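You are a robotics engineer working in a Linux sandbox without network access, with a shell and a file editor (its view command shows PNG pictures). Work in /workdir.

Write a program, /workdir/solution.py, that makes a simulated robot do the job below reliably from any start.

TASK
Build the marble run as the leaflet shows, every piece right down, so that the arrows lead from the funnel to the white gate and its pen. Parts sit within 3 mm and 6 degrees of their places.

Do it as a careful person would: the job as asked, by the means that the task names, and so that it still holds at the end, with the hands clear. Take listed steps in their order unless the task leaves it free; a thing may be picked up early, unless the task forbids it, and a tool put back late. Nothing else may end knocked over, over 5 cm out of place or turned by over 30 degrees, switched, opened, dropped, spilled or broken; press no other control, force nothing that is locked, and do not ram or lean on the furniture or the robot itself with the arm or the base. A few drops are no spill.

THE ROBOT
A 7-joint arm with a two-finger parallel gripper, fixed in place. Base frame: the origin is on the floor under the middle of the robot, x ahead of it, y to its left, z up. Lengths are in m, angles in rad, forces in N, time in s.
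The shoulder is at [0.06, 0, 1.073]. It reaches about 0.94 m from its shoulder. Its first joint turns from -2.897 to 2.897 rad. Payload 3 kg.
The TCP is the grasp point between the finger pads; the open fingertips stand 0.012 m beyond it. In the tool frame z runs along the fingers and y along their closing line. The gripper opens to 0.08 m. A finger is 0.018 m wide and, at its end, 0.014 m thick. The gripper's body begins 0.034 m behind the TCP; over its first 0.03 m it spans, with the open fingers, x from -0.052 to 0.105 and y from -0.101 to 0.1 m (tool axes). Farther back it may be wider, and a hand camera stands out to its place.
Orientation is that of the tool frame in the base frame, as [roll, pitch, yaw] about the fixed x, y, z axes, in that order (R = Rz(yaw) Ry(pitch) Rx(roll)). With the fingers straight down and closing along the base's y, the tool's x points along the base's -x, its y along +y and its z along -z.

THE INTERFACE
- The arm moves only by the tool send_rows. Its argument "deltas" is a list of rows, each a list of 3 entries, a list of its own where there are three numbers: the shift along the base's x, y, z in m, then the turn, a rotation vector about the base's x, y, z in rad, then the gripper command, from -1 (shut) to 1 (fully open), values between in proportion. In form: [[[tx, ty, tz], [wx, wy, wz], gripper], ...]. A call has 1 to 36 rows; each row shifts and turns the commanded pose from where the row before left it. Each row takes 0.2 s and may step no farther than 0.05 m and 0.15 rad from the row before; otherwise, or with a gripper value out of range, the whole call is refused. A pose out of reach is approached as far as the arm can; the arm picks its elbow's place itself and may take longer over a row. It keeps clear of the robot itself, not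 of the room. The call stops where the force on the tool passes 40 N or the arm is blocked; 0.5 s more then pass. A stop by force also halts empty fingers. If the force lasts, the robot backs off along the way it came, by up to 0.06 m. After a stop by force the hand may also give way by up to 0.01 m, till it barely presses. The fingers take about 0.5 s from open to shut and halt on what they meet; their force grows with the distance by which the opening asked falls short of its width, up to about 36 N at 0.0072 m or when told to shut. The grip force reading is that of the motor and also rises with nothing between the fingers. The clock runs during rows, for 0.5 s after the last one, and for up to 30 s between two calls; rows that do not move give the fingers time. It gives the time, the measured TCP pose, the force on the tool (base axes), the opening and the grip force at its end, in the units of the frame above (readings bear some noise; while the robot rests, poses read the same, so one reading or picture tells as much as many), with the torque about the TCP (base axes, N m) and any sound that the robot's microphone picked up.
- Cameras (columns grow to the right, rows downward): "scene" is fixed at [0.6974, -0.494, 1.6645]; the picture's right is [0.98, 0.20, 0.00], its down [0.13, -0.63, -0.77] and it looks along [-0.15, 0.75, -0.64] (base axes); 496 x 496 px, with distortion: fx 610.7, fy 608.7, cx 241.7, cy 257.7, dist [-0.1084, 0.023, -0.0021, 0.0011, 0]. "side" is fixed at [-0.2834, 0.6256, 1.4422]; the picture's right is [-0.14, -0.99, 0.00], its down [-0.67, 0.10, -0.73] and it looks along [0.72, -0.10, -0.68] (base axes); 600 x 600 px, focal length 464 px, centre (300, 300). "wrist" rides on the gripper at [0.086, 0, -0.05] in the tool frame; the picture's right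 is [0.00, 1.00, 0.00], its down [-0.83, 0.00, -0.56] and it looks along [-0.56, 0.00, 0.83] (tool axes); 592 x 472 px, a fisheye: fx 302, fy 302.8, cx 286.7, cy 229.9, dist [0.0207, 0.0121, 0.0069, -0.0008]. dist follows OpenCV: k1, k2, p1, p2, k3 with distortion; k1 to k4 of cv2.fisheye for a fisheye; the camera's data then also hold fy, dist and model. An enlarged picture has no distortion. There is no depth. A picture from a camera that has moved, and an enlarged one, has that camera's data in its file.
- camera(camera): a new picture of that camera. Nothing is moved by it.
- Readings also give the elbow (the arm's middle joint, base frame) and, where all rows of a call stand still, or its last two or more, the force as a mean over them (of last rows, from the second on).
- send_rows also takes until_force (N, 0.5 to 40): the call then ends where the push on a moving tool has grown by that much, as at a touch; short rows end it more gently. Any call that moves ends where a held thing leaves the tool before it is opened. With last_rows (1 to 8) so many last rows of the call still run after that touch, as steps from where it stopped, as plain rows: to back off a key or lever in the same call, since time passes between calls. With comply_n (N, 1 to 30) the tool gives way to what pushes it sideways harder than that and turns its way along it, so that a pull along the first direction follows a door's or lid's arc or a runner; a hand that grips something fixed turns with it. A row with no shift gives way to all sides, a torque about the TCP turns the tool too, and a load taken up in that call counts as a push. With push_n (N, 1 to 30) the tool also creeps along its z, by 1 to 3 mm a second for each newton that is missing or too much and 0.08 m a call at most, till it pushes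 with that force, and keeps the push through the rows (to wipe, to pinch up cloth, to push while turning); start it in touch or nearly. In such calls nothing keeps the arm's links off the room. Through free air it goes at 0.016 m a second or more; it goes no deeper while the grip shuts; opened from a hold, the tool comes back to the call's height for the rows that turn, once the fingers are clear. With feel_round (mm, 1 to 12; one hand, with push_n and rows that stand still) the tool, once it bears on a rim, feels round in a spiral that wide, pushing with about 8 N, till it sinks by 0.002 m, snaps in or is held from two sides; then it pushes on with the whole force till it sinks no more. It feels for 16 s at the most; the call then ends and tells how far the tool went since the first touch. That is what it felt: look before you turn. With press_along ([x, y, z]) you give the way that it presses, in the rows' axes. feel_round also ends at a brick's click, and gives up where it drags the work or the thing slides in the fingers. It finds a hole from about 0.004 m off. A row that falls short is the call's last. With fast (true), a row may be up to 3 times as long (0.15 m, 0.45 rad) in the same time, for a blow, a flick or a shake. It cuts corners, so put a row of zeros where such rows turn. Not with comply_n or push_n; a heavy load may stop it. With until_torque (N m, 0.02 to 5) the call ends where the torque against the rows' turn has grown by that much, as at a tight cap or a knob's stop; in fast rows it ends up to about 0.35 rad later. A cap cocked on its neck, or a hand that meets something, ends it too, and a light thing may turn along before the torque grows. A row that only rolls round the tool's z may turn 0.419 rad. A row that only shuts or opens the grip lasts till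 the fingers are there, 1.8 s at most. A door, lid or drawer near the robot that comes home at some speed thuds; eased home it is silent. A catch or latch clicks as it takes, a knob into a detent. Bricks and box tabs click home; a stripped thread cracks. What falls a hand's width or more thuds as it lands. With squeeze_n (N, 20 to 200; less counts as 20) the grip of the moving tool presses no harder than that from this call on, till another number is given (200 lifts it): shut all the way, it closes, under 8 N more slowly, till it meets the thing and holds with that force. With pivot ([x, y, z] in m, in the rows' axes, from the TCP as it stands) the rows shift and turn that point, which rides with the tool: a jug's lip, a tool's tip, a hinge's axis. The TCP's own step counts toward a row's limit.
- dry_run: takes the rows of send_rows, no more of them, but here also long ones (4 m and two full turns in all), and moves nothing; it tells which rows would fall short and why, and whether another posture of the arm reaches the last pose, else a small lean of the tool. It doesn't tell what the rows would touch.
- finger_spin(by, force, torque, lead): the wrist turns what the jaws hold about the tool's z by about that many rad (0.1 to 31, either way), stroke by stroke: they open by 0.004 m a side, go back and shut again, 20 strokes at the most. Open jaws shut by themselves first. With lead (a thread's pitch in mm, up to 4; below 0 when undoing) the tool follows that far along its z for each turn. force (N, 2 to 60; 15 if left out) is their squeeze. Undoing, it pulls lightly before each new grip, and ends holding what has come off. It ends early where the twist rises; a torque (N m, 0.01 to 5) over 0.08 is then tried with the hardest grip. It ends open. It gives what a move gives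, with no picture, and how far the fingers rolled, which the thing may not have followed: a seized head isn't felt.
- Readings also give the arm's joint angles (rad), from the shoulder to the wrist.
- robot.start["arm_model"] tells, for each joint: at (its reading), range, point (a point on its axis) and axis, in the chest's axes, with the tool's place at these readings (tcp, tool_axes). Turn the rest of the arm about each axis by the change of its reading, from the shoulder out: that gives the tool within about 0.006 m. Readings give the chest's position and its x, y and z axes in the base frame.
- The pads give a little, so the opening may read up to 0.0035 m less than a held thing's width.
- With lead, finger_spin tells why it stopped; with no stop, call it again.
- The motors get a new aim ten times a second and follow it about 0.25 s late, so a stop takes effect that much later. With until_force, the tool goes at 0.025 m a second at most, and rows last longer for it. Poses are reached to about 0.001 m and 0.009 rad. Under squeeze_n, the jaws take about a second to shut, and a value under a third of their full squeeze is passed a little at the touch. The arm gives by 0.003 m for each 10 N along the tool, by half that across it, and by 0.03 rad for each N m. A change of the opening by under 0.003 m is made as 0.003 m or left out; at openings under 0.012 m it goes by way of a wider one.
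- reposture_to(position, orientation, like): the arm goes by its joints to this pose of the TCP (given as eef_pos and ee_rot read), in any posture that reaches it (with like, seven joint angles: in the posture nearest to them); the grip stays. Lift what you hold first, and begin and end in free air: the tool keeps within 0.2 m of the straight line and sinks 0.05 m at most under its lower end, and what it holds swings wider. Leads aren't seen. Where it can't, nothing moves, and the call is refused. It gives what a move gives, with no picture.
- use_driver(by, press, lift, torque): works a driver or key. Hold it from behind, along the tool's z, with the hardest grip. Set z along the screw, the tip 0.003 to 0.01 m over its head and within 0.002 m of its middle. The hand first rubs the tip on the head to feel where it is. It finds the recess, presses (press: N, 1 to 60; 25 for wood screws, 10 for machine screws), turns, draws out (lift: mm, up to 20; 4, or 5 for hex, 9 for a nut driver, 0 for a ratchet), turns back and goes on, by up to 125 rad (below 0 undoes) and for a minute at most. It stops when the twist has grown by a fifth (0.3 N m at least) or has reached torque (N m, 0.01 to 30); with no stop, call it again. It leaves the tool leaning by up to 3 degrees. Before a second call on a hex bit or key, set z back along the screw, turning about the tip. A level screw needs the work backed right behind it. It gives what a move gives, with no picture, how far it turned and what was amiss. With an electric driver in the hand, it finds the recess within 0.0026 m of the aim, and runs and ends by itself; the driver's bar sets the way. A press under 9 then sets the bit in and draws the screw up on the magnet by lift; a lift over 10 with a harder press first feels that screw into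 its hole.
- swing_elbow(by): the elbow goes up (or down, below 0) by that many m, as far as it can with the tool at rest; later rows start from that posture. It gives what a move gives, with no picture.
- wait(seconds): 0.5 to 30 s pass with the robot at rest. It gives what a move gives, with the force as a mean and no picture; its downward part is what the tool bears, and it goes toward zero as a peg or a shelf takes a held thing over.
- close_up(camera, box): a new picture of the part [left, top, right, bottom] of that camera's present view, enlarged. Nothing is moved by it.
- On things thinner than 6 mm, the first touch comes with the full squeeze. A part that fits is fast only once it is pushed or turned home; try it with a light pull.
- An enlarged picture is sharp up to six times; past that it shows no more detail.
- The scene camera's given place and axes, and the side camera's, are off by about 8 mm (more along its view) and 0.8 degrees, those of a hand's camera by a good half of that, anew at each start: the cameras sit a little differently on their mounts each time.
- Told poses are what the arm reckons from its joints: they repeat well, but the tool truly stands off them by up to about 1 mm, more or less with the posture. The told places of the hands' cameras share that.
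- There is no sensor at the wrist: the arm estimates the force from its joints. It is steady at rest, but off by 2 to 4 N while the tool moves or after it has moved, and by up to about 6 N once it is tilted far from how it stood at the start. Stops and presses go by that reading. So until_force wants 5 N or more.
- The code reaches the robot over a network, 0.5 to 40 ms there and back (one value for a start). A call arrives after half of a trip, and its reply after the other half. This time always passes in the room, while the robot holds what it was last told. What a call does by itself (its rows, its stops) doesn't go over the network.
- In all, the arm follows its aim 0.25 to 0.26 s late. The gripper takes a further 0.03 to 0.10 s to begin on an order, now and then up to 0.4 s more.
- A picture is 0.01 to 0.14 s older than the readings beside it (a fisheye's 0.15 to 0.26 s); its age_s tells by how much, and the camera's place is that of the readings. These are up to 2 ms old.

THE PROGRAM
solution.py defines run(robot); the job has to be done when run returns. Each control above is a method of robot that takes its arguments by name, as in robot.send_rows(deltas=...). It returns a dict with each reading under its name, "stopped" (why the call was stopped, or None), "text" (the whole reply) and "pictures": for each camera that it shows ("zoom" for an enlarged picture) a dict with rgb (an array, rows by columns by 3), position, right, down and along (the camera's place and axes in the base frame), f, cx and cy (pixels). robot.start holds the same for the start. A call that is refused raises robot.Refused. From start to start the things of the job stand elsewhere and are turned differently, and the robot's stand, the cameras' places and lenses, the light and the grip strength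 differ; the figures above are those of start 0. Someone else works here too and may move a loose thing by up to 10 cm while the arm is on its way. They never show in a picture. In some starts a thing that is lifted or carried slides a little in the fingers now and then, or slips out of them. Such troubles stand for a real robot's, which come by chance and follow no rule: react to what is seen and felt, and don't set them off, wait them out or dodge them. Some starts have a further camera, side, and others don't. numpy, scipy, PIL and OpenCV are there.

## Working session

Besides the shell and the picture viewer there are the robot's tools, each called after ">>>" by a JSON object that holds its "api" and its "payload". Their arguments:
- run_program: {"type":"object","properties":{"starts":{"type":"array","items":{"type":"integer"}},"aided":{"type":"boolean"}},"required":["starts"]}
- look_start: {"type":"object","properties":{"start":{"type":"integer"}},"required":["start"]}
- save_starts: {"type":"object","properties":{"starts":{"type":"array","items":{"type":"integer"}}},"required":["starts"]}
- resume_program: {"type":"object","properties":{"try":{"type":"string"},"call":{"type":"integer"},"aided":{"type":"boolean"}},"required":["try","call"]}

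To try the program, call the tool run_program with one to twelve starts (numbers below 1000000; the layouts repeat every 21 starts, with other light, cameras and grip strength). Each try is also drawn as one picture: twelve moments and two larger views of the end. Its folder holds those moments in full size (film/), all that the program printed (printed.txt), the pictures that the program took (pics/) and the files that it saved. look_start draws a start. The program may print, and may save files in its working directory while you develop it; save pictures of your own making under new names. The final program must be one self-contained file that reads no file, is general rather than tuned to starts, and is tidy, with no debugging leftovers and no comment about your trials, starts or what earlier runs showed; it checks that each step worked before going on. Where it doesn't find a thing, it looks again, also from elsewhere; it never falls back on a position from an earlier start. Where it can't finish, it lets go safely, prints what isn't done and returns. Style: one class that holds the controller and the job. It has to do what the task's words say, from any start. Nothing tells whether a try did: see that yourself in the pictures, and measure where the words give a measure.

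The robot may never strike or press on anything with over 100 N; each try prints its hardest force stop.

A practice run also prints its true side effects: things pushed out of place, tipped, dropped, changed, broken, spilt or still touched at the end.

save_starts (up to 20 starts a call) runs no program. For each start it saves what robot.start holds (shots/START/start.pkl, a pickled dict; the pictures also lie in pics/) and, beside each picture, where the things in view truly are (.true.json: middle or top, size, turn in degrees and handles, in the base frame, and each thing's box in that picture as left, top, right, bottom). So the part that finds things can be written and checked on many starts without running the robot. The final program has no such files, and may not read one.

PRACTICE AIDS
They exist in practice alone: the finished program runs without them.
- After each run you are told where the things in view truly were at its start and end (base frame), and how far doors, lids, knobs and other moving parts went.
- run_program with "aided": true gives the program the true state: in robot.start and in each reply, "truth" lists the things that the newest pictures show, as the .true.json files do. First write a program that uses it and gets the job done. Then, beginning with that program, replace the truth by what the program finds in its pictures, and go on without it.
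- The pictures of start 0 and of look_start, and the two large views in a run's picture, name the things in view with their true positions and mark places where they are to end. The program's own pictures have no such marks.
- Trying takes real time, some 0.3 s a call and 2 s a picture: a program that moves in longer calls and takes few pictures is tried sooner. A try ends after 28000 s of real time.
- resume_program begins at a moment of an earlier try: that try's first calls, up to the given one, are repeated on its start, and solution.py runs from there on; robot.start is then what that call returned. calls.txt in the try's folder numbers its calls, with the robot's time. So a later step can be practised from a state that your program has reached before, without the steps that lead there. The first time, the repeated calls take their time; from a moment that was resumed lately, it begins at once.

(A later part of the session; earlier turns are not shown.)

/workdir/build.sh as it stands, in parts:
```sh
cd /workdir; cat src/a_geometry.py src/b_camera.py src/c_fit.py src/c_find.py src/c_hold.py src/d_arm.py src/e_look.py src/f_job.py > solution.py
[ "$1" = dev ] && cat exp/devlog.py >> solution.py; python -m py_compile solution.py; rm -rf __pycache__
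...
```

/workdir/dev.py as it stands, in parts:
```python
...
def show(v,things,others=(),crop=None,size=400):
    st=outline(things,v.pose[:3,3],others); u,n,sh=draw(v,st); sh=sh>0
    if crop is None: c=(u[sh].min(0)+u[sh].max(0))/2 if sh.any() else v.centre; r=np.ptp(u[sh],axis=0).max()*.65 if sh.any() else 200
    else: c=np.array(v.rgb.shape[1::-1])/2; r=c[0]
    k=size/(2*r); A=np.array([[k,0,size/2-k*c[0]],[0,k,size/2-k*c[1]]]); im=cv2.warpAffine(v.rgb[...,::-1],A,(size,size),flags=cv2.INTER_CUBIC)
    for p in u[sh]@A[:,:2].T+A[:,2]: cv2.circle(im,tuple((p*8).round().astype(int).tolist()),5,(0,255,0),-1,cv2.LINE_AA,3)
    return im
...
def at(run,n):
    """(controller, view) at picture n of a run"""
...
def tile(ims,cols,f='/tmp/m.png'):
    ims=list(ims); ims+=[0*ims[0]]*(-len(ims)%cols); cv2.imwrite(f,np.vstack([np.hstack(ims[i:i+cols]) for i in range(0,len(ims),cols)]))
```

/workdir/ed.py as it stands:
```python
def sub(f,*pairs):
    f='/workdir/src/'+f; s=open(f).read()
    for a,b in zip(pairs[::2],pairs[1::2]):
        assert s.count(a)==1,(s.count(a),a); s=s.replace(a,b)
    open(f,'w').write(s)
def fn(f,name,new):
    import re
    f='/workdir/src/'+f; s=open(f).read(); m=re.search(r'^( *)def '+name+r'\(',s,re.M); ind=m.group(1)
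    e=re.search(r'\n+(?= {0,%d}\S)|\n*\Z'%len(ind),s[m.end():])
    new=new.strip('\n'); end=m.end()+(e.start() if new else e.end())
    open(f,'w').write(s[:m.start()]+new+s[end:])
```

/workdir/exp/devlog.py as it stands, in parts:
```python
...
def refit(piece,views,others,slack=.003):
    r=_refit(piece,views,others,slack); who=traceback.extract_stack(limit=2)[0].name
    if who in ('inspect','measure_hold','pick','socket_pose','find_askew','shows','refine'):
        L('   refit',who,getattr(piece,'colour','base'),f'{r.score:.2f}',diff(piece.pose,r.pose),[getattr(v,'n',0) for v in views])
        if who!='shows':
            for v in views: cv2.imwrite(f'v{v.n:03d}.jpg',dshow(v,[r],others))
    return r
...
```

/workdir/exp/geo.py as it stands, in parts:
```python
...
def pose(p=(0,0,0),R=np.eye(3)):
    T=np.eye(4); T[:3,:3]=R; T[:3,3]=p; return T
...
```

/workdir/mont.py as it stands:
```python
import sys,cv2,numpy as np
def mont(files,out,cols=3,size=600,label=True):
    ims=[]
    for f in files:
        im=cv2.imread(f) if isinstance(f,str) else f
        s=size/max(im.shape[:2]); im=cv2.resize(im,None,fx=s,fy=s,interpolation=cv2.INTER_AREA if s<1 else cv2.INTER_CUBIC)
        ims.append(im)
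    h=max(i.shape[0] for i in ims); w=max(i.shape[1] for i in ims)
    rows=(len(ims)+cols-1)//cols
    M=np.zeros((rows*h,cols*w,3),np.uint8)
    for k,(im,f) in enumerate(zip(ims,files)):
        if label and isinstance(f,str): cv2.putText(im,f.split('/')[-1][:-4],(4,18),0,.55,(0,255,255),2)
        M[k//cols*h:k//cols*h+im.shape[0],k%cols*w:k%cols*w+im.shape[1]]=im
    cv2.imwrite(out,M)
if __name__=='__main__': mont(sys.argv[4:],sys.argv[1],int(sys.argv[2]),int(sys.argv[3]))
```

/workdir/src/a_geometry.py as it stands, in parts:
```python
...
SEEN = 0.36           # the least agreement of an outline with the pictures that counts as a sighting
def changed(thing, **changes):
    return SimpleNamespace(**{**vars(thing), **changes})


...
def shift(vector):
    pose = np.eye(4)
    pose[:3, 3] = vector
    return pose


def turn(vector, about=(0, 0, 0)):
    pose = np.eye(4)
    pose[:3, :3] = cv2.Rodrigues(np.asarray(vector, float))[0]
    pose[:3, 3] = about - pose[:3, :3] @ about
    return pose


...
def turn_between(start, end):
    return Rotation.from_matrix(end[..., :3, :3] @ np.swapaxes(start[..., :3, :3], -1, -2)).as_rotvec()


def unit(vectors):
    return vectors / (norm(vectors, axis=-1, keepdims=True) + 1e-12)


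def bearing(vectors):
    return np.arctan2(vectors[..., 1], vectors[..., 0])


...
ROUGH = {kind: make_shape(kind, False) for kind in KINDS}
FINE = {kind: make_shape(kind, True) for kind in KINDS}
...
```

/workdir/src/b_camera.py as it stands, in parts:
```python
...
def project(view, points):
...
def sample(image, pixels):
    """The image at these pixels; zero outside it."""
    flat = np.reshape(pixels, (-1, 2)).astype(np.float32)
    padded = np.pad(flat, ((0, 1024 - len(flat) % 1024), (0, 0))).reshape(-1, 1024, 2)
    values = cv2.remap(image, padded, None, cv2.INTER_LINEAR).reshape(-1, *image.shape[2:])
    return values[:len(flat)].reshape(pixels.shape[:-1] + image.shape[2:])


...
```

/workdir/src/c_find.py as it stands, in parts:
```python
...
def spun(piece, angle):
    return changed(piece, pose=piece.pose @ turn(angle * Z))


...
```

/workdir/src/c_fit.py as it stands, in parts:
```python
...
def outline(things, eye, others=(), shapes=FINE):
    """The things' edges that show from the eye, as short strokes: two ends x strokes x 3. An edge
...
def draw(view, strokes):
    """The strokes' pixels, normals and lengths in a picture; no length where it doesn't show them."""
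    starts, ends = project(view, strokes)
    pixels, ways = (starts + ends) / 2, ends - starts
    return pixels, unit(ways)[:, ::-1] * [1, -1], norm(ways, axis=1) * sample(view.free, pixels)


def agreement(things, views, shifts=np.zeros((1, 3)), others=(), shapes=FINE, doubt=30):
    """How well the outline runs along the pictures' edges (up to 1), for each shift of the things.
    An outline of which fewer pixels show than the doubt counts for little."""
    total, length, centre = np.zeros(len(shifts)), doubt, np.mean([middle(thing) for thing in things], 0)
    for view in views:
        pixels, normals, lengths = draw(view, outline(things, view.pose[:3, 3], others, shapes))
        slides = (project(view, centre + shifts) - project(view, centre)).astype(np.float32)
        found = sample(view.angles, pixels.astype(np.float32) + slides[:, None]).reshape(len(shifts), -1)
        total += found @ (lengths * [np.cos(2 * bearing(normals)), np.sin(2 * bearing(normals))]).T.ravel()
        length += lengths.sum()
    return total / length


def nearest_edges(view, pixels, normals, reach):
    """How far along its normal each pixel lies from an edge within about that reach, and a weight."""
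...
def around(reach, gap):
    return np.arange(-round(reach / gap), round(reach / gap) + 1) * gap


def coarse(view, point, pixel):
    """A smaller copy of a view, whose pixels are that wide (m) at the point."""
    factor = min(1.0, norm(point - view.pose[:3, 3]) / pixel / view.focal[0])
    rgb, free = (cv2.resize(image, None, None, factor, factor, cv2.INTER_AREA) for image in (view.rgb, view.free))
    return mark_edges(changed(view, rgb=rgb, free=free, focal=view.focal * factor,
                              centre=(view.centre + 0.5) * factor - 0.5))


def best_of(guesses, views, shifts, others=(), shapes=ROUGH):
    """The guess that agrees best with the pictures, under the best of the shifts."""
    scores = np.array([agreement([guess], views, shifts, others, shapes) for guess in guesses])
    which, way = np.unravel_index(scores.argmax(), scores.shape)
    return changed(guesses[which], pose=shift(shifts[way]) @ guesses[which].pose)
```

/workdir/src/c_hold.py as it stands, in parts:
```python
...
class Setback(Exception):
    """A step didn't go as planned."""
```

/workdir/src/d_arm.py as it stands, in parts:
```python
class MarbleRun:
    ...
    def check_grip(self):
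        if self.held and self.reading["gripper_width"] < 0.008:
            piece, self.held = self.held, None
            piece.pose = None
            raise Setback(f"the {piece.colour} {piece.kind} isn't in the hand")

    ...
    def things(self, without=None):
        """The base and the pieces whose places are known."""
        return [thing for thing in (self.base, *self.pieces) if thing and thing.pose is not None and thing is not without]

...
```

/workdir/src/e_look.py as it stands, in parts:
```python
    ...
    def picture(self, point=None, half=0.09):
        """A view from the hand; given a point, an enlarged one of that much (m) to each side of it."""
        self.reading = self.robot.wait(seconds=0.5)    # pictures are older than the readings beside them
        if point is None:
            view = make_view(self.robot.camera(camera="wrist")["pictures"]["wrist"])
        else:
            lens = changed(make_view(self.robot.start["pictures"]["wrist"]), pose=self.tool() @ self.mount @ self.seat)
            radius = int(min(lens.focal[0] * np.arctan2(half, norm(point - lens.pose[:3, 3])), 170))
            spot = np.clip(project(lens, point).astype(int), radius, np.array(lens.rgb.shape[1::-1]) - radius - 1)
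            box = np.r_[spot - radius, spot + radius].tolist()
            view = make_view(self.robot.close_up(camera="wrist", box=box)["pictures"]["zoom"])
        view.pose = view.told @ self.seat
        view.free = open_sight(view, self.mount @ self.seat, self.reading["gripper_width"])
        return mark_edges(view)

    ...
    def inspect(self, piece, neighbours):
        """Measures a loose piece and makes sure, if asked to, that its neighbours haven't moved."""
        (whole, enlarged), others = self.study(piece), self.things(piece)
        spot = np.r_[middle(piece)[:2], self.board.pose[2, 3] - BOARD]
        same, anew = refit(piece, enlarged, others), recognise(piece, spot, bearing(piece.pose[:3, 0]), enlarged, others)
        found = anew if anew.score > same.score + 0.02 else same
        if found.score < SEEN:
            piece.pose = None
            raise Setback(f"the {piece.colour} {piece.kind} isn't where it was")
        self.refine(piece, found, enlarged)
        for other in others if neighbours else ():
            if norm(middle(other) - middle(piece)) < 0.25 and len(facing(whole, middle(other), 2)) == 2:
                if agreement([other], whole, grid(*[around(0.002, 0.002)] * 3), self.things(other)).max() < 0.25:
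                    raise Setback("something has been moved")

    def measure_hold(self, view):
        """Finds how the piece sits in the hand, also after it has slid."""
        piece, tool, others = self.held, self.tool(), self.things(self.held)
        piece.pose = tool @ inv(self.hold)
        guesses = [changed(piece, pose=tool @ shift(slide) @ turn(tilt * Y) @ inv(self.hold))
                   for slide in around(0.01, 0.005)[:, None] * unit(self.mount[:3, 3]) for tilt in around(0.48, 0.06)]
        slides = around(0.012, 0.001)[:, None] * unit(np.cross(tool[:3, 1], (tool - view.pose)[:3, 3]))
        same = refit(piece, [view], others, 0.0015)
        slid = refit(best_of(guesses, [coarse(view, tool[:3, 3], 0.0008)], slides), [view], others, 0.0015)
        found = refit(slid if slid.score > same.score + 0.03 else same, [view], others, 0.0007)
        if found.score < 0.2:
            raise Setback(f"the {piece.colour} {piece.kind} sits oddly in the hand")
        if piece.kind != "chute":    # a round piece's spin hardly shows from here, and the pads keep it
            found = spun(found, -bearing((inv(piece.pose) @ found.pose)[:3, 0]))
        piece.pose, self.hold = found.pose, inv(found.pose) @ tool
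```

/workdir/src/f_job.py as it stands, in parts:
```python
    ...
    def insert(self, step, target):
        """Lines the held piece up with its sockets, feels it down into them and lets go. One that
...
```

>>> {"api": "run_program", "payload": {"starts": [111,112,113,117,121,123,19]}}

```text
start 111: the program ran to its end; ended at 1050 s after 796 calls; force stops 0; side effects: none; picture: runs/026_start111/film.png
truly, at the start (base frame, m): marble run base middle [0.331, 0.503, 0.765], turned -39.0 degrees; blue marble tube middle [0.134, 0.424, 0.765], turned 140.0 degrees; blue marble tube middle [0.076, 0.646, 0.778], turned 120.0 degrees; white marble gate middle [0.351, 0.326, 0.778], turned -12.0 degrees; blue marble tube middle [0.065, 0.802, 0.772], turned -147.0 degrees; red marble chute middle [0.601, 0.438, 0.778], turned -48.0 degrees; green marble chute middle [0.201, 0.756, 0.778], turned -39.0 degrees; yellow marble tube middle [0.463, 0.302, 0.778], turned -160.0 degrees; orange marble chute middle [0.16, 0.704, 0.778], turned -39.0 degrees; yellow marble tube middle [0.528, 0.138, 0.772], turned 5.0 degrees; purple marble chute middle [0.564, 0.381, 0.778], turned -39.0 degrees; teal marble spire middle [0.0, 0.597, 0.78], turned 27.0 degrees; yellow marble tube middle [0.475, 0.361, 0.778], turned -39.0 degrees; pink marble funnel middle [0.541, 0.306, 0.777], turned -39.0 degrees; blue work board middle [0.335, 0.509, 0.751], turned -39.0 degrees
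truly, at the end (base frame, m): marble run base middle [0.33, 0.505, 0.765], turned -39.0 degrees; blue marble tube middle [0.256, 0.602, 0.828], turned 170.0 degrees; blue marble tube middle [0.256, 0.601, 0.79], turned 77.0 degrees; white marble gate middle [0.439, 0.454, 0.79], turned -39.0 degrees; blue marble tube middle [0.348, 0.528, 0.79], turned 178.0 degrees; red marble chute middle [0.394, 0.491, 0.828], turned -39.0 degrees; green marble chute middle [0.302, 0.565, 0.866], turned -39.0 degrees; yellow marble tube middle [0.438, 0.454, 0.904], turned 175.0 degrees; orange marble chute middle [0.302, 0.565, 0.905], turned 141.0 degrees; yellow marble tube middle [0.377, 0.507, 0.78], turned 159.0 degrees; purple marble chute middle [0.393, 0.491, 0.943], turned 140.0 degrees; teal marble spire middle [0.256, 0.602, 0.945], turned -10.0 degrees; yellow marble tube middle [0.438, 0.454, 0.866], turned -69.0 degrees; pink marble funnel middle [0.541, 0.306, 0.777], turned -39.0 degrees; blue work board middle [0.335, 0.509, 0.751], turned -39.0 degrees
Setback: the blue tube isn't where it was.
Setback: the arm was held up on its way.
Setback: the arm was held up on its way.
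Setback: the arm was held up on its way.
Setback: the arm was held up on its way.
Setback: the arm was held up on its way.
Setback: the arm was held up on its way.
Setback: the arm was held up on its way.
Setback: the arm was held up on its way.
Setback: the arm was held up on its way.
Setback: the arm was held up on its way.
Not built in: yellow tube, pink funnel.

start 112: the program ran to its end; ended at 1088 s after 854 calls; force stops 0; side effects: none; picture: runs/026_start112/film.png
truly, at the start (base frame, m): marble run base middle [0.455, 0.327, 0.756], turned -52.0 degrees; blue marble tube middle [0.293, 0.296, 0.769], turned -50.0 degrees; blue marble tube middle [0.586, 0.386, 0.769], turned -63.0 degrees; white marble gate middle [0.457, 0.085, 0.769], turned -96.0 degrees; blue marble tube middle [0.232, 0.658, 0.763], turned 67.0 degrees; red marble chute middle [0.714, 0.22, 0.769], turned 93.0 degrees; green marble chute middle [0.394, 0.6, 0.769], turned -52.0 degrees; yellow marble tube middle [0.443, 0.177, 0.769], turned -142.0 degrees; orange marble chute middle [0.273, 0.502, 0.769], turned 25.0 degrees; yellow marble tube middle [0.615, -0.09, 0.763], turned 5.0 degrees; purple marble chute middle [0.652, 0.161, 0.769], turned -52.0 degrees; teal marble spire middle [0.398, 0.223, 0.771], turned -34.0 degrees; yellow marble tube middle [0.66, 0.353, 0.763], turned 44.0 degrees; pink marble funnel middle [0.575, 0.128, 0.768], turned 173.0 degrees; blue work board middle [0.46, 0.331, 0.744], turned -52.0 degrees
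truly, at the end (base frame, m): marble run base middle [0.455, 0.327, 0.756], turned -51.0 degrees; blue marble tube middle [0.409, 0.428, 0.779], turned -111.0 degrees; blue marble tube middle [0.476, 0.344, 0.779], turned -2.0 degrees; white marble gate middle [0.543, 0.26, 0.779], turned -52.0 degrees; blue marble tube middle [0.408, 0.428, 0.814], turned 15.0 degrees; red marble chute middle [0.509, 0.302, 0.814], turned -51.0 degrees; green marble chute middle [0.442, 0.386, 0.85], turned -51.0 degrees; yellow marble tube middle [0.544, 0.261, 0.85], turned 173.0 degrees; orange marble chute middle [0.441, 0.386, 0.885], turned 129.0 degrees; yellow marble tube middle [0.544, 0.261, 0.955], turned -2.0 degrees; purple marble chute middle [0.51, 0.302, 0.92], turned 129.0 degrees; teal marble spire middle [0.407, 0.428, 0.922], turned -86.0 degrees; yellow marble tube middle [0.544, 0.261, 0.885], turned 93.0 degrees; pink marble funnel middle [0.544, 0.261, 0.989], turned 118.0 degrees; blue work board middle [0.46, 0.331, 0.744], turned -52.0 degrees
Setback: the yellow tube isn't where it was.
The marble run is built.

start 113: the program ran to its end; ended at 987 s after 778 calls; force stops 0; side effects: none; picture: runs/026_start113/film.png
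truly, at the start (base frame, m): marble run base middle [0.407, 0.433, 0.755], turned -39.0 degrees; blue marble tube middle [0.103, 0.524, 0.767], turned -105.0 degrees; blue marble tube middle [0.154, 0.592, 0.767], turned 79.0 degrees; white marble gate middle [0.511, 0.139, 0.761], turned -101.0 degrees; blue marble tube middle [0.22, 0.425, 0.767], turned 67.0 degrees; red marble chute middle [0.699, 0.443, 0.764], turned 28.0 degrees; green marble chute middle [0.27, 0.69, 0.767], turned -39.0 degrees; yellow marble tube middle [0.419, 0.211, 0.761], turned 54.0 degrees; orange marble chute middle [0.229, 0.639, 0.767], turned -39.0 degrees; yellow marble tube middle [0.372, 0.248, 0.761], turned -25.0 degrees; purple marble chute middle [0.647, 0.305, 0.767], turned -39.0 degrees; teal marble spire middle [0.123, 0.796, 0.752], turned 94.0 degrees; yellow marble tube middle [0.591, 0.451, 0.767], turned 68.0 degrees; pink marble funnel middle [0.625, 0.23, 0.766], turned -39.0 degrees
truly, at the end (base frame, m): marble run base middle [0.406, 0.434, 0.755], turned -39.0 degrees; blue marble tube middle [0.34, 0.521, 0.812], turned -152.0 degrees; blue marble tube middle [0.422, 0.455, 0.777], turned 33.0 degrees; white marble gate middle [0.505, 0.389, 0.777], turned -39.0 degrees; blue marble tube middle [0.34, 0.521, 0.777], turned 28.0 degrees; red marble chute middle [0.464, 0.422, 0.812], turned -39.0 degrees; green marble chute middle [0.382, 0.488, 0.846], turned -39.0 degrees; yellow marble tube middle [0.505, 0.388, 0.95], turned 26.0 degrees; orange marble chute middle [0.382, 0.488, 0.881], turned 141.0 degrees; yellow marble tube middle [0.505, 0.389, 0.881], turned -68.0 degrees; purple marble chute middle [0.464, 0.422, 0.915], turned 141.0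 degrees; teal marble spire middle [0.34, 0.521, 0.917], turned 21.0 degrees; yellow marble tube middle [0.505, 0.389, 0.846], turned 33.0 degrees; pink marble funnel middle [0.505, 0.388, 0.983], turned -78.0 degrees; blue work board middle [0.411, 0.439, 0.742], turned -39.0 degrees
The marble run is built.

start 117: the program ran to its end; ended at 1308 s after 1039 calls; force stops 0; side effects: none; picture: runs/026_start117/film.png
truly, at the start (base frame, m): marble run base middle [0.449, 0.484, 0.753], turned -42.0 degrees; blue marble tube middle [0.344, 0.363, 0.759], turned -30.0 degrees; blue marble tube middle [0.199, 0.652, 0.765], turned -69.0 degrees; white marble gate middle [0.448, 0.273, 0.759], turned -93.0 degrees; blue marble tube middle [0.225, 0.449, 0.753], turned -132.0 degrees; red marble chute middle [0.588, 0.584, 0.762], turned -127.0 degrees; green marble chute middle [0.286, 0.786, 0.765], turned -39.0 degrees; yellow marble tube middle [0.642, 0.158, 0.765], turned -75.0 degrees; orange marble chute middle [0.282, 0.699, 0.765], turned -42.0 degrees; yellow marble tube middle [0.539, 0.18, 0.759], turned -156.0 degrees; purple marble chute middle [0.658, 0.53, 0.762], turned -125.0 degrees; teal marble spire middle [0.155, 0.716, 0.767], turned -169.0 degrees; yellow marble tube middle [0.594, 0.367, 0.765], turned 74.0 degrees; pink marble funnel middle [0.656, 0.269, 0.764], turned -42.0 degrees; blue work board middle [0.454, 0.489, 0.741], turned -42.0 degrees
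truly, at the end (base frame, m): marble run base middle [0.449, 0.484, 0.753], turned -42.0 degrees; blue marble tube middle [0.466, 0.503, 0.775], turned -72.0 degrees; blue marble tube middle [0.39, 0.571, 0.775], turned -113.0 degrees; white marble gate middle [0.543, 0.435, 0.775], turned -42.0 degrees; blue marble tube middle [0.39, 0.572, 0.808], turned 52.0 degrees; red marble chute middle [0.505, 0.469, 0.808], turned -42.0 degrees; green marble chute middle [0.428, 0.538, 0.842], turned -42.0 degrees; yellow marble tube middle [0.543, 0.435, 0.942], turned -124.0 degrees; orange marble chute middle [0.428, 0.538, 0.875], turned 138.0 degrees; yellow marble tube middle [0.543, 0.436, 0.875], turned -16.0 degrees; purple marble chute middle [0.505, 0.47, 0.909], turned 138.0 degrees; teal marble spire middle [0.39, 0.572, 0.911], turned 153.0 degrees; yellow marble tube middle [0.543, 0.435, 0.842], turned 40.0 degrees; pink marble funnel middle [0.544, 0.435, 0.975], turned -82.0 degrees; blue work board middle [0.454, 0.489, 0.741], turned -42.0 degrees
Setback: the red chute didn't go in.
Setback: the yellow tube isn't in the hand.
Setback: the pink funnel isn't in the hand.
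The marble run is built.

start 121: the program ran to its end; ended at 1295 s after 1023 calls; force stops 0; side effects: none; picture: runs/026_start121/film.png
truly, at the start (base frame, m): marble run base middle [0.335, 0.419, 0.758], turned -41.0 degrees; blue marble tube middle [0.136, 0.438, 0.771], turned 163.0 degrees; blue marble tube middle [0.484, 0.479, 0.771], turned 28.0 degrees; white marble gate middle [0.39, 0.238, 0.771], turned 48.0 degrees; blue marble tube middle [-0.023, 0.61, 0.766], turned -56.0 degrees; red marble chute middle [0.607, 0.398, 0.769], turned 159.0 degrees; green marble chute middle [0.228, 0.676, 0.771], turned -41.0 degrees; yellow marble tube middle [0.425, 0.119, 0.766], turned -146.0 degrees; orange marble chute middle [0.135, 0.609, 0.771], turned 56.0 degrees; yellow marble tube middle [0.548, 0.041, 0.758], turned -54.0 degrees; purple marble chute middle [0.557, 0.293, 0.771], turned -41.0 degrees; teal marble spire middle [0.088, 0.501, 0.773], turned 128.0 degrees; yellow marble tube middle [0.594, 0.108, 0.766], turned 81.0 degrees; pink marble funnel middle [0.502, 0.25, 0.77], turned 158.0 degrees
truly, at the end (base frame, m): marble run base middle [0.334, 0.42, 0.758], turned -41.0 degrees; blue marble tube middle [0.265, 0.521, 0.783], turned 73.0 degrees; blue marble tube middle [0.353, 0.443, 0.783], turned 2.0 degrees; white marble gate middle [0.442, 0.365, 0.783], turned -41.0 degrees; blue marble tube middle [0.265, 0.521, 0.822], turned -112.0 degrees; red marble chute middle [0.397, 0.404, 0.822], turned -41.0 degrees; green marble chute middle [0.31, 0.482, 0.86], turned -41.0 degrees; yellow marble tube middle [0.442, 0.365, 0.86], turned 155.0 degrees; orange marble chute middle [0.309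, 0.483, 0.899], turned 139.0 degrees; yellow marble tube middle [0.442, 0.366, 0.976], turned 46.0 degrees; purple marble chute middle [0.398, 0.404, 0.937], turned 138.0 degrees; teal marble spire middle [0.265, 0.522, 0.939], turned 96.0 degrees; yellow marble tube middle [0.442, 0.365, 0.899], turned 65.0 degrees; pink marble funnel middle [0.442, 0.366, 1.013], turned 114.0 degrees; blue work board middle [0.339, 0.425, 0.744], turned -41.0 degrees
Setback: the yellow tube isn't in the hand.
Setback: the yellow tube isn't in the hand.
Setback: the teal spire isn't where it was.
The marble run is built.

start 123: the program ran to its end; ended at 1148 s after 881 calls; force stops 0; side effects: none; picture: runs/026_start123/film.png
truly, at the start (base frame, m): marble run base middle [0.513, -0.195, 0.751], turned 146.0 degrees; blue marble tube middle [0.451, 0.183, 0.764], turned 96.0 degrees; blue marble tube middle [0.511, 0.049, 0.764], turned -124.0 degrees; white marble gate middle [0.407, -0.351, 0.764], turned -148.0 degrees; blue marble tube middle [0.442, 0.091, 0.764], turned 160.0 degrees; red marble chute middle [0.695, -0.446, 0.762], turned 165.0 degrees; green marble chute middle [0.689, 0.063, 0.764], turned -95.0 degrees; yellow marble tube middle [0.402, -0.468, 0.764], turned 137.0 degrees; orange marble chute middle [0.617, 0.109, 0.764], turned -107.0 degrees; yellow marble tube middle [0.391, -0.597, 0.752], turned 176.0 degrees; purple marble chute middle [0.575, -0.454, 0.764], turned -95.0 degrees; teal marble spire middle [0.444, 0.0, 0.766], turned 30.0 degrees; yellow marble tube middle [0.703, -0.515, 0.758], turned -154.0 degrees; pink marble funnel middle [0.477, -0.443, 0.763], turned -179.0 degrees; blue work board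 middle [0.556, -0.189, 0.738], turned -95.0 degrees
truly, at the end (base frame, m): marble run base middle [0.514, -0.194, 0.751], turned 147.0 degrees; blue marble tube middle [0.592, -0.278, 0.811], turned -36.0 degrees; blue marble tube middle [0.592, -0.278, 0.775], turned -162.0 degrees; white marble gate middle [0.405, -0.156, 0.775], turned 147.0 degrees; blue marble tube middle [0.499, -0.217, 0.775], turned 111.0 degrees; red marble chute middle [0.452, -0.187, 0.811], turned 147.0 degrees; green marble chute middle [0.546, -0.247, 0.848], turned 146.0 degrees; yellow marble tube middle [0.405, -0.156, 0.848], turned 163.0 degrees; orange marble chute middle [0.546, -0.247, 0.884], turned -34.0 degrees; yellow marble tube middle [0.405, -0.156, 0.957], turned 87.0 degrees; purple marble chute middle [0.453, -0.187, 0.921], turned -33.0 degrees; teal marble spire middle [0.592, -0.278, 0.923], turned -160.0 degrees; yellow marble tube middle [0.406, -0.156, 0.884], turned -2.0 degrees; pink marble funnel middle [0.405, -0.156, 0.992], turned 11.0 degrees; blue work board middle [0.556, -0.189, 0.738], turned -95.0 degrees
Setback: the green chute isn't where it was.
The marble run is built.

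start 19: the program ran to its end; ended at 942 s after 731 calls; force stops 0; side effects: none; picture: runs/026_start19/film.png
truly, at the start (base frame, m): marble run base middle [0.595, 0.163, 0.75], turned -92.0 degrees; blue marble tube middle [0.46, 0.219, 0.764], turned 34.0 degrees; blue marble tube middle [0.574, 0.474, 0.764], turned 156.0 degrees; white marble gate middle [0.423, -0.031, 0.758], turned 71.0 degrees; blue marble tube middle [0.494, 0.508, 0.764], turned 132.0 degrees; red marble chute middle [0.729, -0.031, 0.761], turned 56.0 degrees; green marble chute middle [0.74, 0.371, 0.764], turned -98.0 degrees; yellow marble tube middle [0.479, -0.085, 0.764], turned -171.0 degrees; orange marble chute middle [0.605, 0.405, 0.764], turned -173.0 degrees; yellow marble tube middle [0.671, -0.284, 0.758], turned -19.0 degrees; purple marble chute middle [0.636, -0.096, 0.764], turned -92.0 degrees; teal marble spire middle [0.476, 0.376, 0.766], turned 105.0 degrees; yellow marble tube middle [0.694, 0.1, 0.764], turned -68.0 degrees; pink marble funnel middle [0.562, -0.122, 0.763], turned -92.0 degrees
truly, at the end (base frame, m): marble run base middle [0.595, 0.163, 0.75], turned -92.0 degrees; blue marble tube middle [0.628, 0.28, 0.775], turned -32.0 degrees; blue marble tube middle [0.625, 0.162, 0.775], turned 45.0 degrees; white marble gate middle [0.62, 0.043, 0.775], turned -91.0 degrees; blue marble tube middle [0.629, 0.28, 0.814], turned 58.0 degrees; red marble chute middle [0.622, 0.102, 0.814], turned -92.0 degrees; green marble chute middle [0.627, 0.22, 0.853], turned -92.0 degrees; yellow marble tube middle [0.62, 0.043, 0.892], turned 91.0 degrees; orange marble chute middle [0.627, 0.22, 0.892], turned 88.0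 degrees; yellow marble tube middle [0.62, 0.043, 0.969], turned -110.0 degrees; purple marble chute middle [0.623, 0.102, 0.931], turned 88.0 degrees; teal marble spire middle [0.629, 0.28, 0.933], turned 53.0 degrees; yellow marble tube middle [0.62, 0.043, 0.853], turned 49.0 degrees; pink marble funnel middle [0.62, 0.043, 1.007], turned 175.0 degrees; blue work board middle [0.602, 0.162, 0.737], turned -92.0 degrees
The marble run is built.
```

```bash
cd /workdir && python lg.py 026 -b -q | cut -c1-220 | head -90; grep -n "flipped\|swing" runs/026_start111/log.txt | head -20
```

```text
== 026_start19
7 orange t0 fin (0.2 0.0)  L-0.3 w25.6 <meas orange 0.31 2.3 [100]> <meas orange 0.32 0.2 [100]> L0.9 seat[-0.1, -1.1, -0.4] yaw-0.7
[1003] END 13 clock 941.6
   min insp 0.73 refi 0.71 pick 0.71 hold 0.32 sock 0.54 track 0.53 find 0.72 swings 7 worst [1.3, 0.4]
== 026_start111
1 blue t0 fin (5.0 5.0)  <pick blue 0.06 0.3 [33]>
[198] SETBACK the blue tube isnt where it was pic 33 build>advance>pick
 <show blue 0.04 0.8 [37, 38, 36, 39]> <show blue 0.01 2.1 [43, 45]>
10 purple t0 fin (0.3 0.0)  L-0.3 w25.6 L-0.5 seat[-1.0, 0.6, -0.5] yaw-0.2 <insp yellow 0.82 2.8 [169, 171]>
[999]    follow False reach short (-23.0 36.2 -0.3) q [2.9, -1.1, -1.6, 1.7, -0.9, 1.5, 1.4] F [-0.5, -0.8, -0.2]
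[999] SETBACK the arm was held up on its way pic 172 advance>insert>travel
[1001]    follow False reach short (-459.0 180.1 -192.8) q [2.9, -1.0, -1.6, 1.7, -0.9, 1.5, 1.4] F [-0.2, 0.1, 1.1]
[1001] SETBACK the arm was held up on its way pic 172 build>free_hand>travel
[1004]    follow False reach short (-454.8 176.9 -192.9) q [2.9, -1.0, -1.6, 1.8, -0.8, 1.4, 1.4] F [-0.6, -0.6, 0.8]
[1004] SETBACK the arm was held up on its way pic 172 build>free_hand>travel
[1006]    follow False reach short (-452.0 175.8 -192.9) q [2.9, -1.0, -1.6, 1.8, -0.9, 1.5, 1.4] F [-0.8, -1.3, 0.3]
[1006] SETBACK the arm was held up on its way pic 172 build>free_hand>travel
[1009]    follow False reach short (-451.4 175.4 -193.3) q [2.9, -1.0, -1.6, 1.8, -0.9, 1.5, 1.4] F [-0.1, -1.4, 1.0]
[1009] SETBACK the arm was held up on its way pic 172 build>free_hand>travel
[1011]    follow False reach short (-447.0 173.5 -193.1) q [2.9, -1.1, -1.5, 1.8, -1.0, 1.5, 1.5] F [-1.0, 1.0, -0.6]
[1011] SETBACK the arm was held up on its way pic 172 build>free_hand>travel
[1014]    follow False reach short (-444.8 171.5 -193.6) q [2.9, -1.1, -1.6, 1.8, -0.9, 1.5, 1.4] F [-0.7, -1.0, 0.7]
[1014] SETBACK the arm was held up on its way pic 172 build>free_hand>travel
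[1016]    follow False reach short (-443.9 171.0 -193.2) q [2.9, -1.1, -1.6, 1.8, -0.9, 1.5, 1.4] F [0.2, -0.4, 0.3]
[1016] SETBACK the arm was held up on its way pic 172 build>free_hand>travel
[1019]    follow False reach short (-442.7 170.1 -193.2) q [2.9, -1.1, -1.6, 1.8, -0.9, 1.5, 1.5] F [0.0, 0.1, 1.2]
[1019] SETBACK the arm was held up on its way pic 172 build>free_hand>travel
[1021]    follow False reach short (-442.4 168.7 -193.5) q [2.9, -1.1, -1.6, 1.8, -0.9, 1.5, 1.5] F [-0.4, -0.9, 1.8]
[1021] SETBACK the arm was held up on its way pic 172 build>free_hand>travel
[1024]    follow False reach short (-440.1 168.2 -193.3) q [2.9, -1.1, -1.6, 1.8, -0.9, 1.5, 1.5] F [-0.2, -0.6, 0.7]
[1024] SETBACK the arm was held up on its way pic 172 finish>free_hand>travel
 L257.5
[1052] END 11 clock 1049.6
   min insp 0.74 refi 0.73 pick 0.06 hold 0.65 sock 0.37 track 0.5 find 0.71 show 0.01 swings 8 flipped 2 worst [1.5, -1.5]
== 026_start112
5 green t0 fin (5.0 5.0)  L-0.5 w23.6 L3.7 seat[-0.4, -0.2, 0.1] yaw-0.3
6 yellow t0 fin (15.0 15.0)  <pick yellow -0.01 0.4 [92]>
[498] SETBACK the yellow tube isnt where it was pic 92 build>advance>pick
 <show yellow -0.01 0.6 [99, 98, 94, 100, 93]> <show yellow 0.04 1.0 [102, 104]>
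7 orange t0 fin (5.0 5.0)  L-0.3 w22.8 L6.0 <find orange 0.75 6.0 [124, 126]> seat[-2.4, 0.4, 8.8] yaw-3.0 NOT seat[-2.3, 0.6, 8.8] yaw-2.9 NOT
7 orange t0 fin (5.0 5.0)  L-0.1 w23.6 L3.8 seat[-1.1, -0.9, -0.0] yaw-0.1
8 yellow t0 fin (0.1 0.0)  L0.0 w31.6 L0.4 seat[0.5, -0.2, -0.3] <insp teal 0.64 3.7 [150, 152]>
10 purple t0 fin (10.0 10.0)  L-1.0 w23.6 L5.0 seat[0.4, 0.3, -0.1] yaw0.4 <insp yellow 0.82 2.6 [172, 174]>
[1098] END 13 clock 1088.0
   min insp 0.64 refi 0.65 pick -0.01 hold 0.65 sock 0.11 track 0.51 find 0.72 swings 9 show -0.01 worst [9.1, -0.3]
== 026_start113
2 white t0 fin (9.9 10.0)  L-0.4 w30.2 L-0.7 seat[-0.4, 0.4, -0.5] yaw-2.7 NOT seat[-0.2, 0.5, -0.6] yaw-2.5
3 blue t0 fin (5.0 5.0)  L-0.7 w30.4 L6.9 seat[0.8, -0.1, -0.3]
9 teal t116 fin (56.2 60.0)  L-0.8 w29.4 L5.4 seat[0.4, 0.0, -1.3]
[1012] END 13 clock 987.0
   min insp 0.62 refi 0.66 pick 0.55 hold 0.61 sock 0.54 track 0.54 find 0.76 swings 3 worst [1.6, -2.5]
== 026_start117
4 red t3 fin (1.8 5.0)  L-0.3 w21.7 <meas red 0.35 0.9 [83]> <meas red 0.35 0.3 [83]> <meas red 0.38 0.5 [84]> <meas red 0.38 0.3 [84]> L15.5
[465] SETBACK the red chute didnt go in pic 84 build>advance>insert
 L7.6
 <insp red 0.79 7.4 [94, 96]>
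5 green t0 fin (15.0 15.0)  L-0.7 w22.0 L2.6 seat[-0.0, 0.5, 0.2] yaw-0.2
[1345] END 13 clock 1307.8
   min swings 7 insp 0.74 refi 0.76 pick 0.67 hold 0.35 sock 0.0 track 0.55 find 0.75 show 0.0 worst [1.3, -1.5]
== 026_start121
7 orange t0 fin (5.0 5.0)  L-0.7 w25.6 L-0.1 seat[0.6, 1.4, 0.0] yaw-0.1 <insp yellow 0.85 2.6 [113, 115]>
9 teal t1 fin (9.2 10.0)  <pick teal 0.0 0.1 [161]>
[847] SETBACK the teal spire isnt where it was pic 161 build>advance>pick
 <show teal 0.0 0.2 [166, 167, 168]> <show teal 0.0 0.8 [177, 175]>
[1306] END 13 clock 1294.6
   min swings 11 insp 0.67 refi 0.68 pick 0.0 hold 0.68 sock 0.0 track 0.53 find 0.71 show 0.0 worst [1.5, 1.2]
== 026_start123
0 blue t0 fin (9.9 10.0)  L-0.2 w32.0 L1.5 <find blue 0.84 2.7 [26, 28]> seat[0.4, -0.1, -0.2]
5 green t0 fin (0.1 0.0)  <pick green 0.04 0.6 [81]>
[464] SETBACK the green chute isnt where it was pic 81 build>advance>pick
 <show green 0.04 1.7 [84, 85, 86, 83, 88]> <show green 0.04 0.4 [91, 93]>
8 yellow t0 fin (15.0 15.0)  L-0.5 w33.0 L-0.5 <find yellow 0.74 2.6 [135, 137]> seat[-0.2, 0.0, -0.9]
10 purple t0 fin (10.1 10.0)  L0.1 w23.5 L4.2 seat[0.7, 0.5, -0.7] yaw0.3
[1330] END 13 clock 1148.0
   min insp 0.68 refi 0.68 pick 0.04 hold 0.68 sock 0.18 track 0.47 find 0.74 swings 41 flipped 40 show 0.04 worst [1.8, -0.9]
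86:[328]     swing [0.534, -0.515] [0.501, -0.382] (-52.9 49.6 -10.3) (-37.9 35.4 -5.4) (-0.2 0.2 0.1)
98:[347]     swing [0.312, -1.098] [0.25, -0.963] (-69.2 49.9 -12.5) (-51.3 36.8 -6.3) (0.4 0.3 0.2)
114:[386]     swing [0.604, -0.494] [0.567, -0.358] (-82.8 2.7 -10.8) (-58.0 1.5 -5.0) (-0.3 -0.1 -0.1)
142:[458]     swing [0.48, -0.635] [0.443, -0.515] (-82.5 6.7 -11.8) (-64.5 5.6 -7.0) (0.0 0.0 -0.1)
167:[503]     swing [0.609, -0.853] [0.429, -0.216] (-77.1 83.6 -26.3) (-16.9 17.7 -0.3) (-0.1 -0.4 0.4)
337:[928]     swing [0.616, -1.031] [0.44, -0.665] (-97.5 76.1 -34.0) (-53.7 39.1 -9.0) (0.5 -1.0 0.1)
355:[976]     swing [-0.201, -1.688] [-0.086, -1.799] (8.4 -65.0 -6.4) (3.2 -26.9 -1.2) (0.1 0.3 0.1)
356:[977]   flipped [1.9, -0.1, -1.8, 2.5, 0.0, 0.6, -1.4]
360:[983]     swing [-0.473, -2.26] [-0.344, -2.601] (26.3 -109.7 -21.3) (13.3 -54.8 -4.3) (0.3 0.1 0.4)
361:[984]   flipped [2.9, -0.3, -2.6, 2.3, -0.2, 0.7, 0.6]
```

```bash
cd /workdir && python mont.py /tmp/m.png 3 520 runs/026_start117/v083.jpg runs/026_start117/v084.jpg runs/026_start19/v100.jpg runs/025_start8/v061.jpg runs/025_start7/v364.jpg runs/025_start16/v191.jpg; grep -n "\[83\]\|\[84\]" runs/026_start117/log.txt; grep -n "\[100\]\|\[101\]" runs/026_start19/log.txt; grep -n "\[60\]\|\[61\]" runs/025_start8/log.txt
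```

```text
154:[446]    refit measure_hold red 0.35 (-0.5 0.9 -0.9)(0.1 -0.1 -0.1) [83]
155:[446]    refit measure_hold red 0.34 (1.0 -0.4 -0.3)(-0.7 -0.8 -0.2) [83]
156:[446]    refit measure_hold red 0.35 (-0.0 0.0 0.3)(0.2 0.1 -0.0) [83]
157:[446]    refit socket_pose blue 0.00 (0.0 0.0 0.0)(0.0 0.0 0.0) [83]
158:[446]    refit socket_pose white 0.73 (-0.3 -0.3 -0.0)(-0.1 -0.2 0.0) [83]
159:[449]    refit measure_hold red 0.38 (-0.4 0.2 -0.5)(-0.4 0.3 0.0) [84]
160:[449]    refit measure_hold red 0.33 (1.6 -1.3 0.5)(-0.6 -1.0 -0.1) [84]
161:[449]    refit measure_hold red 0.38 (-0.3 0.2 -0.3)(-0.1 0.1 -0.1) [84]
202:[533]    refit measure_hold orange 0.31 (-1.5 -0.5 -2.3)(-1.5 1.9 0.4) [100]
203:[534]    refit measure_hold orange 0.24 (-0.5 -0.7 1.4)(-0.2 -0.5 0.6) [100]
204:[534]    refit measure_hold orange 0.32 (-0.0 -0.0 -0.2)(-0.1 -0.0 0.0) [100]
205:[534]    refit socket_pose green 0.75 (0.1 0.0 -0.7)(-0.3 -0.0 -0.0) [100]
206:[534]    refit socket_pose green 0.75 (0.1 0.0 -0.7)(-0.3 -0.0 -0.0) [100]
207:[537]    refit measure_hold orange 0.43 (0.1 1.4 2.2)(2.5 -2.4 -0.1) [101]
208:[538]    refit measure_hold orange 0.34 (-0.3 0.7 0.6)(1.3 0.5 -0.3) [101]
209:[538]    refit measure_hold orange 0.46 (0.0 -0.2 0.3)(0.2 -0.7 0.0) [101]
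93:[360]    refit measure_hold blue 0.18 (-0.2 0.1 -0.2)(0.8 1.2 -0.9) [60]
94:[360]    refit measure_hold blue 0.26 (-3.1 0.8 3.0)(2.6 5.0 3.5) [60]
95:[360]    refit measure_hold blue 0.27 (-0.2 -0.2 0.1)(0.7 0.7 -0.3) [60]
96:[360]    refit socket_pose blue 0.81 (-0.1 -0.2 0.9)(-0.1 0.1 -1.6) [60]
97:[366]    refit measure_hold blue 0.26 (0.1 -0.2 -0.3)(-1.6 3.1 -0.5) [61]
98:[366]    refit measure_hold blue 0.55 (-0.3 0.7 1.3)(-0.4 3.5 -0.7) [61]
99:[366]    refit measure_hold blue 0.56 (-0.1 -0.1 0.1)(-0.2 0.1 0.1) [61]
```

View /tmp/m.png

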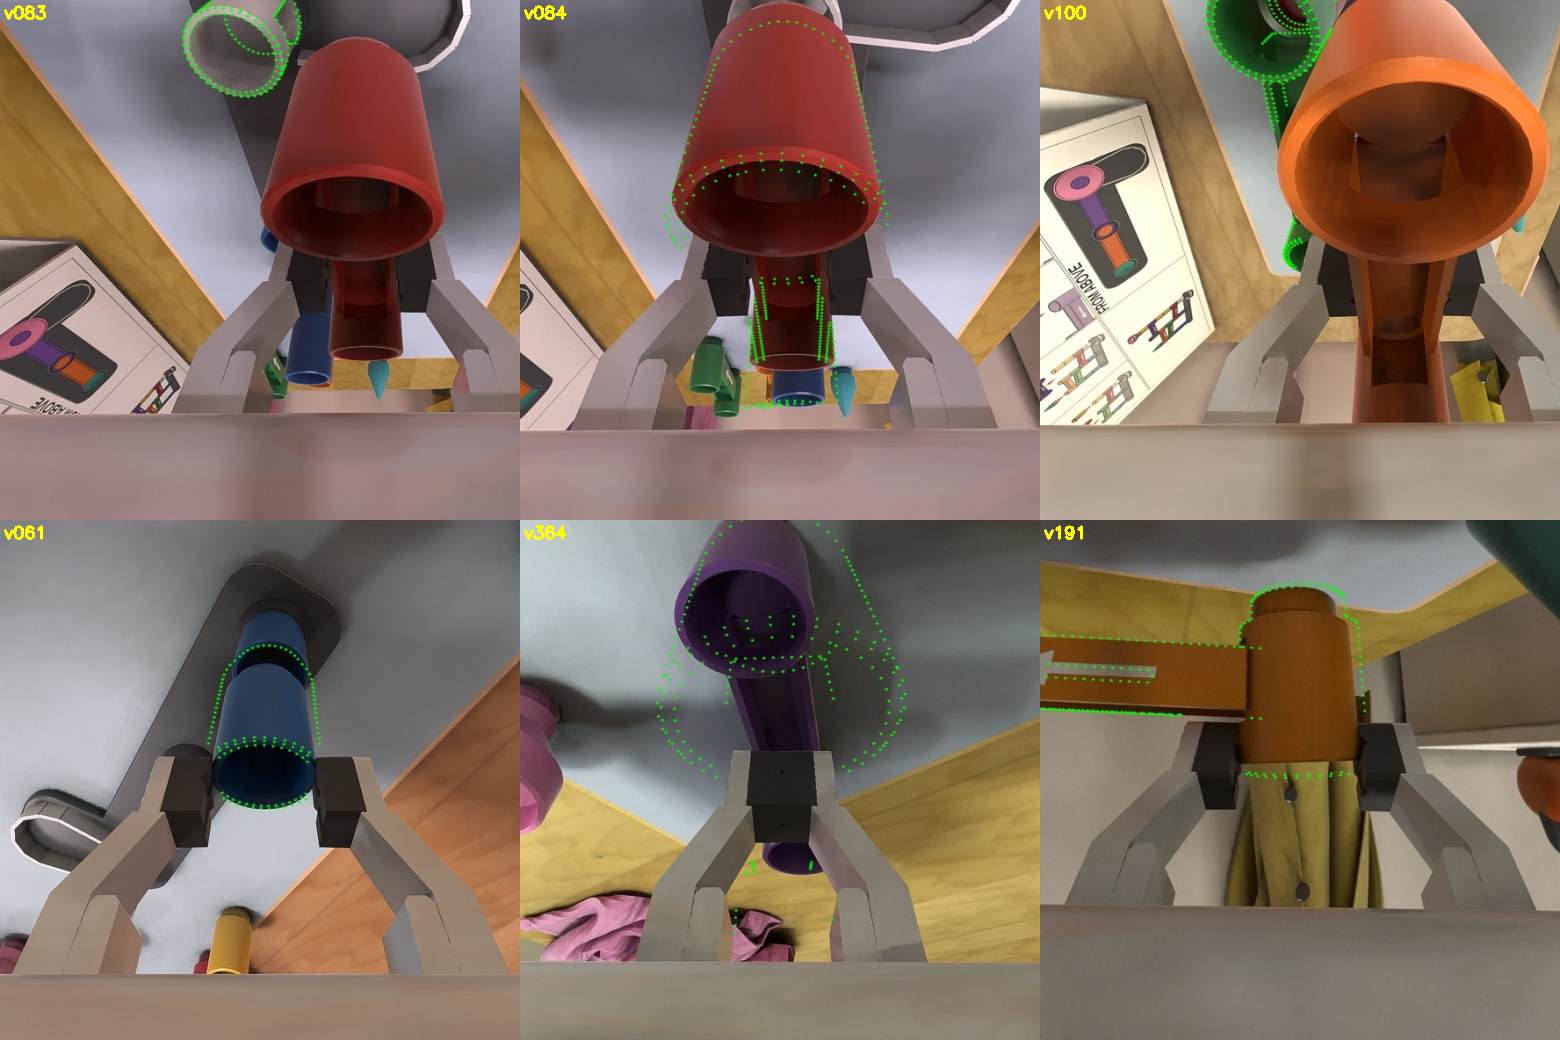

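```bash
cd /workdir && sed -n 1,60p src/b_camera.py
```

```text
# The hand's camera

def make_view(picture):
    told = frame(picture["position"], [picture[axis] for axis in ("right", "down", "along")])
    return SimpleNamespace(rgb=picture["rgb"], told=told, pose=told, dist=picture.get("dist"),
                           focal=np.array([picture["f"], picture.get("fy", picture["f"])]),
                           centre=np.array([picture["cx"], picture["cy"]]) - 0.5)


def stretch(view, angle):
    """The fisheye's radius at an angle off its axis, over that angle."""
    return np.polyval([*view.dist[::-1], 1], np.minimum(angle, 1.6) ** 2)


def project(view, points):
    local = (points - view.pose[:3, 3]) @ view.pose[:3, :3]
    if view.dist is None:
        return local[..., :2] / np.maximum(local[..., 2:], 0.001) * view.focal + view.centre
    across = np.hypot(local[..., :1], local[..., 1:2]) + 1e-9
    angle = np.arctan2(across, local[..., 2:])
    return local[..., :2] * (angle * stretch(view, angle) / across) * view.focal + view.centre


def rays(view, pixels):
    """The pixels' directions in the camera's own frame."""
    flat = (pixels - view.centre) / view.focal
    radius = norm(flat, axis=-1, keepdims=True)
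    angle = np.arctan(radius)
    if view.dist is not None:
        for _ in range(8):
            angle = radius / stretch(view, angle)
    return np.concatenate([unit(flat) * np.sin(angle), np.cos(angle)], -1)


def sample(image, pixels):
    """The image at these pixels; zero outside it."""
    flat = np.reshape(pixels, (-1, 2)).astype(np.float32)
    padded = np.pad(flat, ((0, 1024 - len(flat) % 1024), (0, 0))).reshape(-1, 1024, 2)
    values = cv2.remap(image, padded, None, cv2.INTER_LINEAR).reshape(-1, *image.shape[2:])
    return values[:len(flat)].reshape(pixels.shape[:-1] + image.shape[2:])


def crossings(eye, points, quads):
    """How far beyond each point its line of sight crosses each quadrilateral; infinite for a miss."""
    corners, sight = (quads - eye).astype(np.float32), (points - eye).astype(np.float32)
    normals = np.cross(corners[:, 2] - corners[:, 0], corners[:, 3] - corners[:, 1])
    offsets = (corners[:, 0] * normals).sum(1)
    walls = np.cross(corners, np.roll(corners, -1, 1) - corners) * np.copysign(1, offsets)[:, None, None]
    inside = (sight @ walls.transpose(1, 2, 0) >= 0).all(0)
    return np.where(inside, (offsets / (sight @ normals.T + 1e-20) - 1) * norm(sight, axis=1)[:, None], np.inf)


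def open_sight(view, mount, opening):
    """The part of a picture that shows neither the hand nor the lens's dark corners."""
    height, width = view.rgb.shape[:2]
    sight = rays(view, np.stack(np.meshgrid(np.arange(1.5, width, 4), np.arange(1.5, height, 4)), -1))
    hand = np.concatenate([block_faces(block) for block in hand_blocks(opening)[:7]])
    free = np.isinf(crossings(mount[:3, 3], moved(mount, sight.reshape(-1, 3)), hand)).all(1).reshape(sight.shape[:2])
```

```bash
cd /workdir && python - <<'E'
from ed import *
fn('c_fit.py','agreement','''
def agreement(things, views, shifts=np.zeros((1, 3)), others=(), shapes=FINE, doubt=30):
    """How well the outline runs along the pictures' edges (up to 1), for each shift of the things.
    An outline of which fewer pixels show than the doubt counts for little."""
    total, length = np.zeros(len(shifts)), doubt
    for view in views:
        strokes = outline(things, view.pose[:3, 3], others, shapes)
        pixels, normals, lengths = draw(view, strokes)
        rates = (project(view, strokes[0] + 1e-4 * np.eye(3)[:, None]) - project(view, strokes[0])) / 1e-4
        found = sample(view.angles, np.float32(pixels) + np.tensordot(np.float32(shifts), np.float32(rates), 1))
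        wanted = lengths * [np.cos(2 * bearing(normals)), np.sin(2 * bearing(normals))]
        total, length = total + found.reshape(len(shifts), -1) @ wanted.T.ravel(), length + lengths.sum()
    return total / length
''')
fn('e_look.py','measure_hold','''
    def measure_hold(self, view):
        """Finds how the piece sits in the hand, also after it has slid and tipped between the pads."""
        piece, tool, others = self.held, self.tool(), self.things(self.held)
        piece.pose = tool @ inv(self.hold)
        sight, small = unit((tool - view.pose)[:3, 3]), [coarse(view, tool[:3, 3], 0.0008)]
        slides = around(0.022, 0.001)[:, None] * np.cross(tool[:3, 1], sight)
        guesses = [best_of([changed(piece, pose=shift(depth * sight) @ tool @ turn(tilt * Y) @ inv(self.hold))
                            for tilt in around(0.55, 0.05)], small, slides) for depth in 0.006 + around(0.015, 0.003)]
        guesses.sort(key=lambda guess: -agreement([guess], small, shapes=ROUGH)[0])
        same = refit(piece, [view], others, 0.0015)
        slid = max((refit(guess, [view], others, 0.0015) for guess in guesses[:3]), key=lambda found: found.score)
        found = refit(slid if slid.score > same.score + 0.03 else same, [view], others, 0.0007)
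        if found.score < SEEN:
            raise Setback(f"the {piece.colour} {piece.kind} sits oddly in the hand")
        if piece.kind != "chute":    # a round piece's spin hardly shows from here, and the pads keep it
            found = spun(found, -bearing((inv(piece.pose) @ found.pose)[:3, 0]))
        piece.pose, self.hold = found.pose, inv(found.pose) @ tool
''')
sub('e_look.py',"""older than the readings beside them
""","""older than the readings beside them
        self.check_grip()
""")
sub('../lg.py',"c%3==0","c%5==0","c%3==2","c%5 in(2,3,4)")
E
cat > exp/h1.py <<'E'
import sys; sys.path.insert(0,'/workdir')
import dev; from dev import *
_r=dev.refit; S=[]
def rf(*a): r=_r(*a); S.append(round(r.score,2)); return r
dev.refit=rf
ims=[]
for run,n in [('026_start117',83),('026_start117',84),('026_start19',100),('025_start8',60),('025_start8',61),('025_start16',191)]:
    s,v=at(run,n); h=s.hold; t=time.time(); S.clear()
    try: s.measure_hold(v)
    except Setback as e: print(e)
    d=inv(h)@s.hold
    print(run,n,np.array(S),d[:3,3]*1e3,np.degrees(turn_between(np.eye(4),d)),round(time.time()-t,1)); ims.append(show(v,[s.held],crop=1,size=450))
tile(ims,3)
E
export OMP_NUM_THREADS=1 OPENBLAS_NUM_THREADS=1; python exp/h1.py
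```

```text
026_start117 83 [0.37 0.28 0.84 0.5  0.84] [-0.011  0.391 -9.837] [ 0.219 -5.875 -0.157] 0.3
026_start117 84 [0.39 0.84 0.84 0.38 0.84] [-0.859  0.035 -9.311] [ 0.446 -6.079 -0.038] 0.3
026_start19 100 [0.33 0.31 0.41 0.26 0.44] [ 1.66  -1.319 -0.403] [0.417 1.351 0.223] 0.4
025_start8 60 [0.17 0.73 0.74 0.74 0.73] [  3.643   0.03  -18.838] [ 0.509 -3.751  0.098] 0.2
025_start8 61 [0.26 0.74 0.87 0.5  0.87] [ 16.495  -1.447 -14.172] [-2.69  -8.42   0.044] 0.2
025_start16 191 [0.05 0.72 0.64 0.44 0.72] [-3.044 -0.418 -6.71 ] [-2.853 -0.637  0.087] 0.3
```

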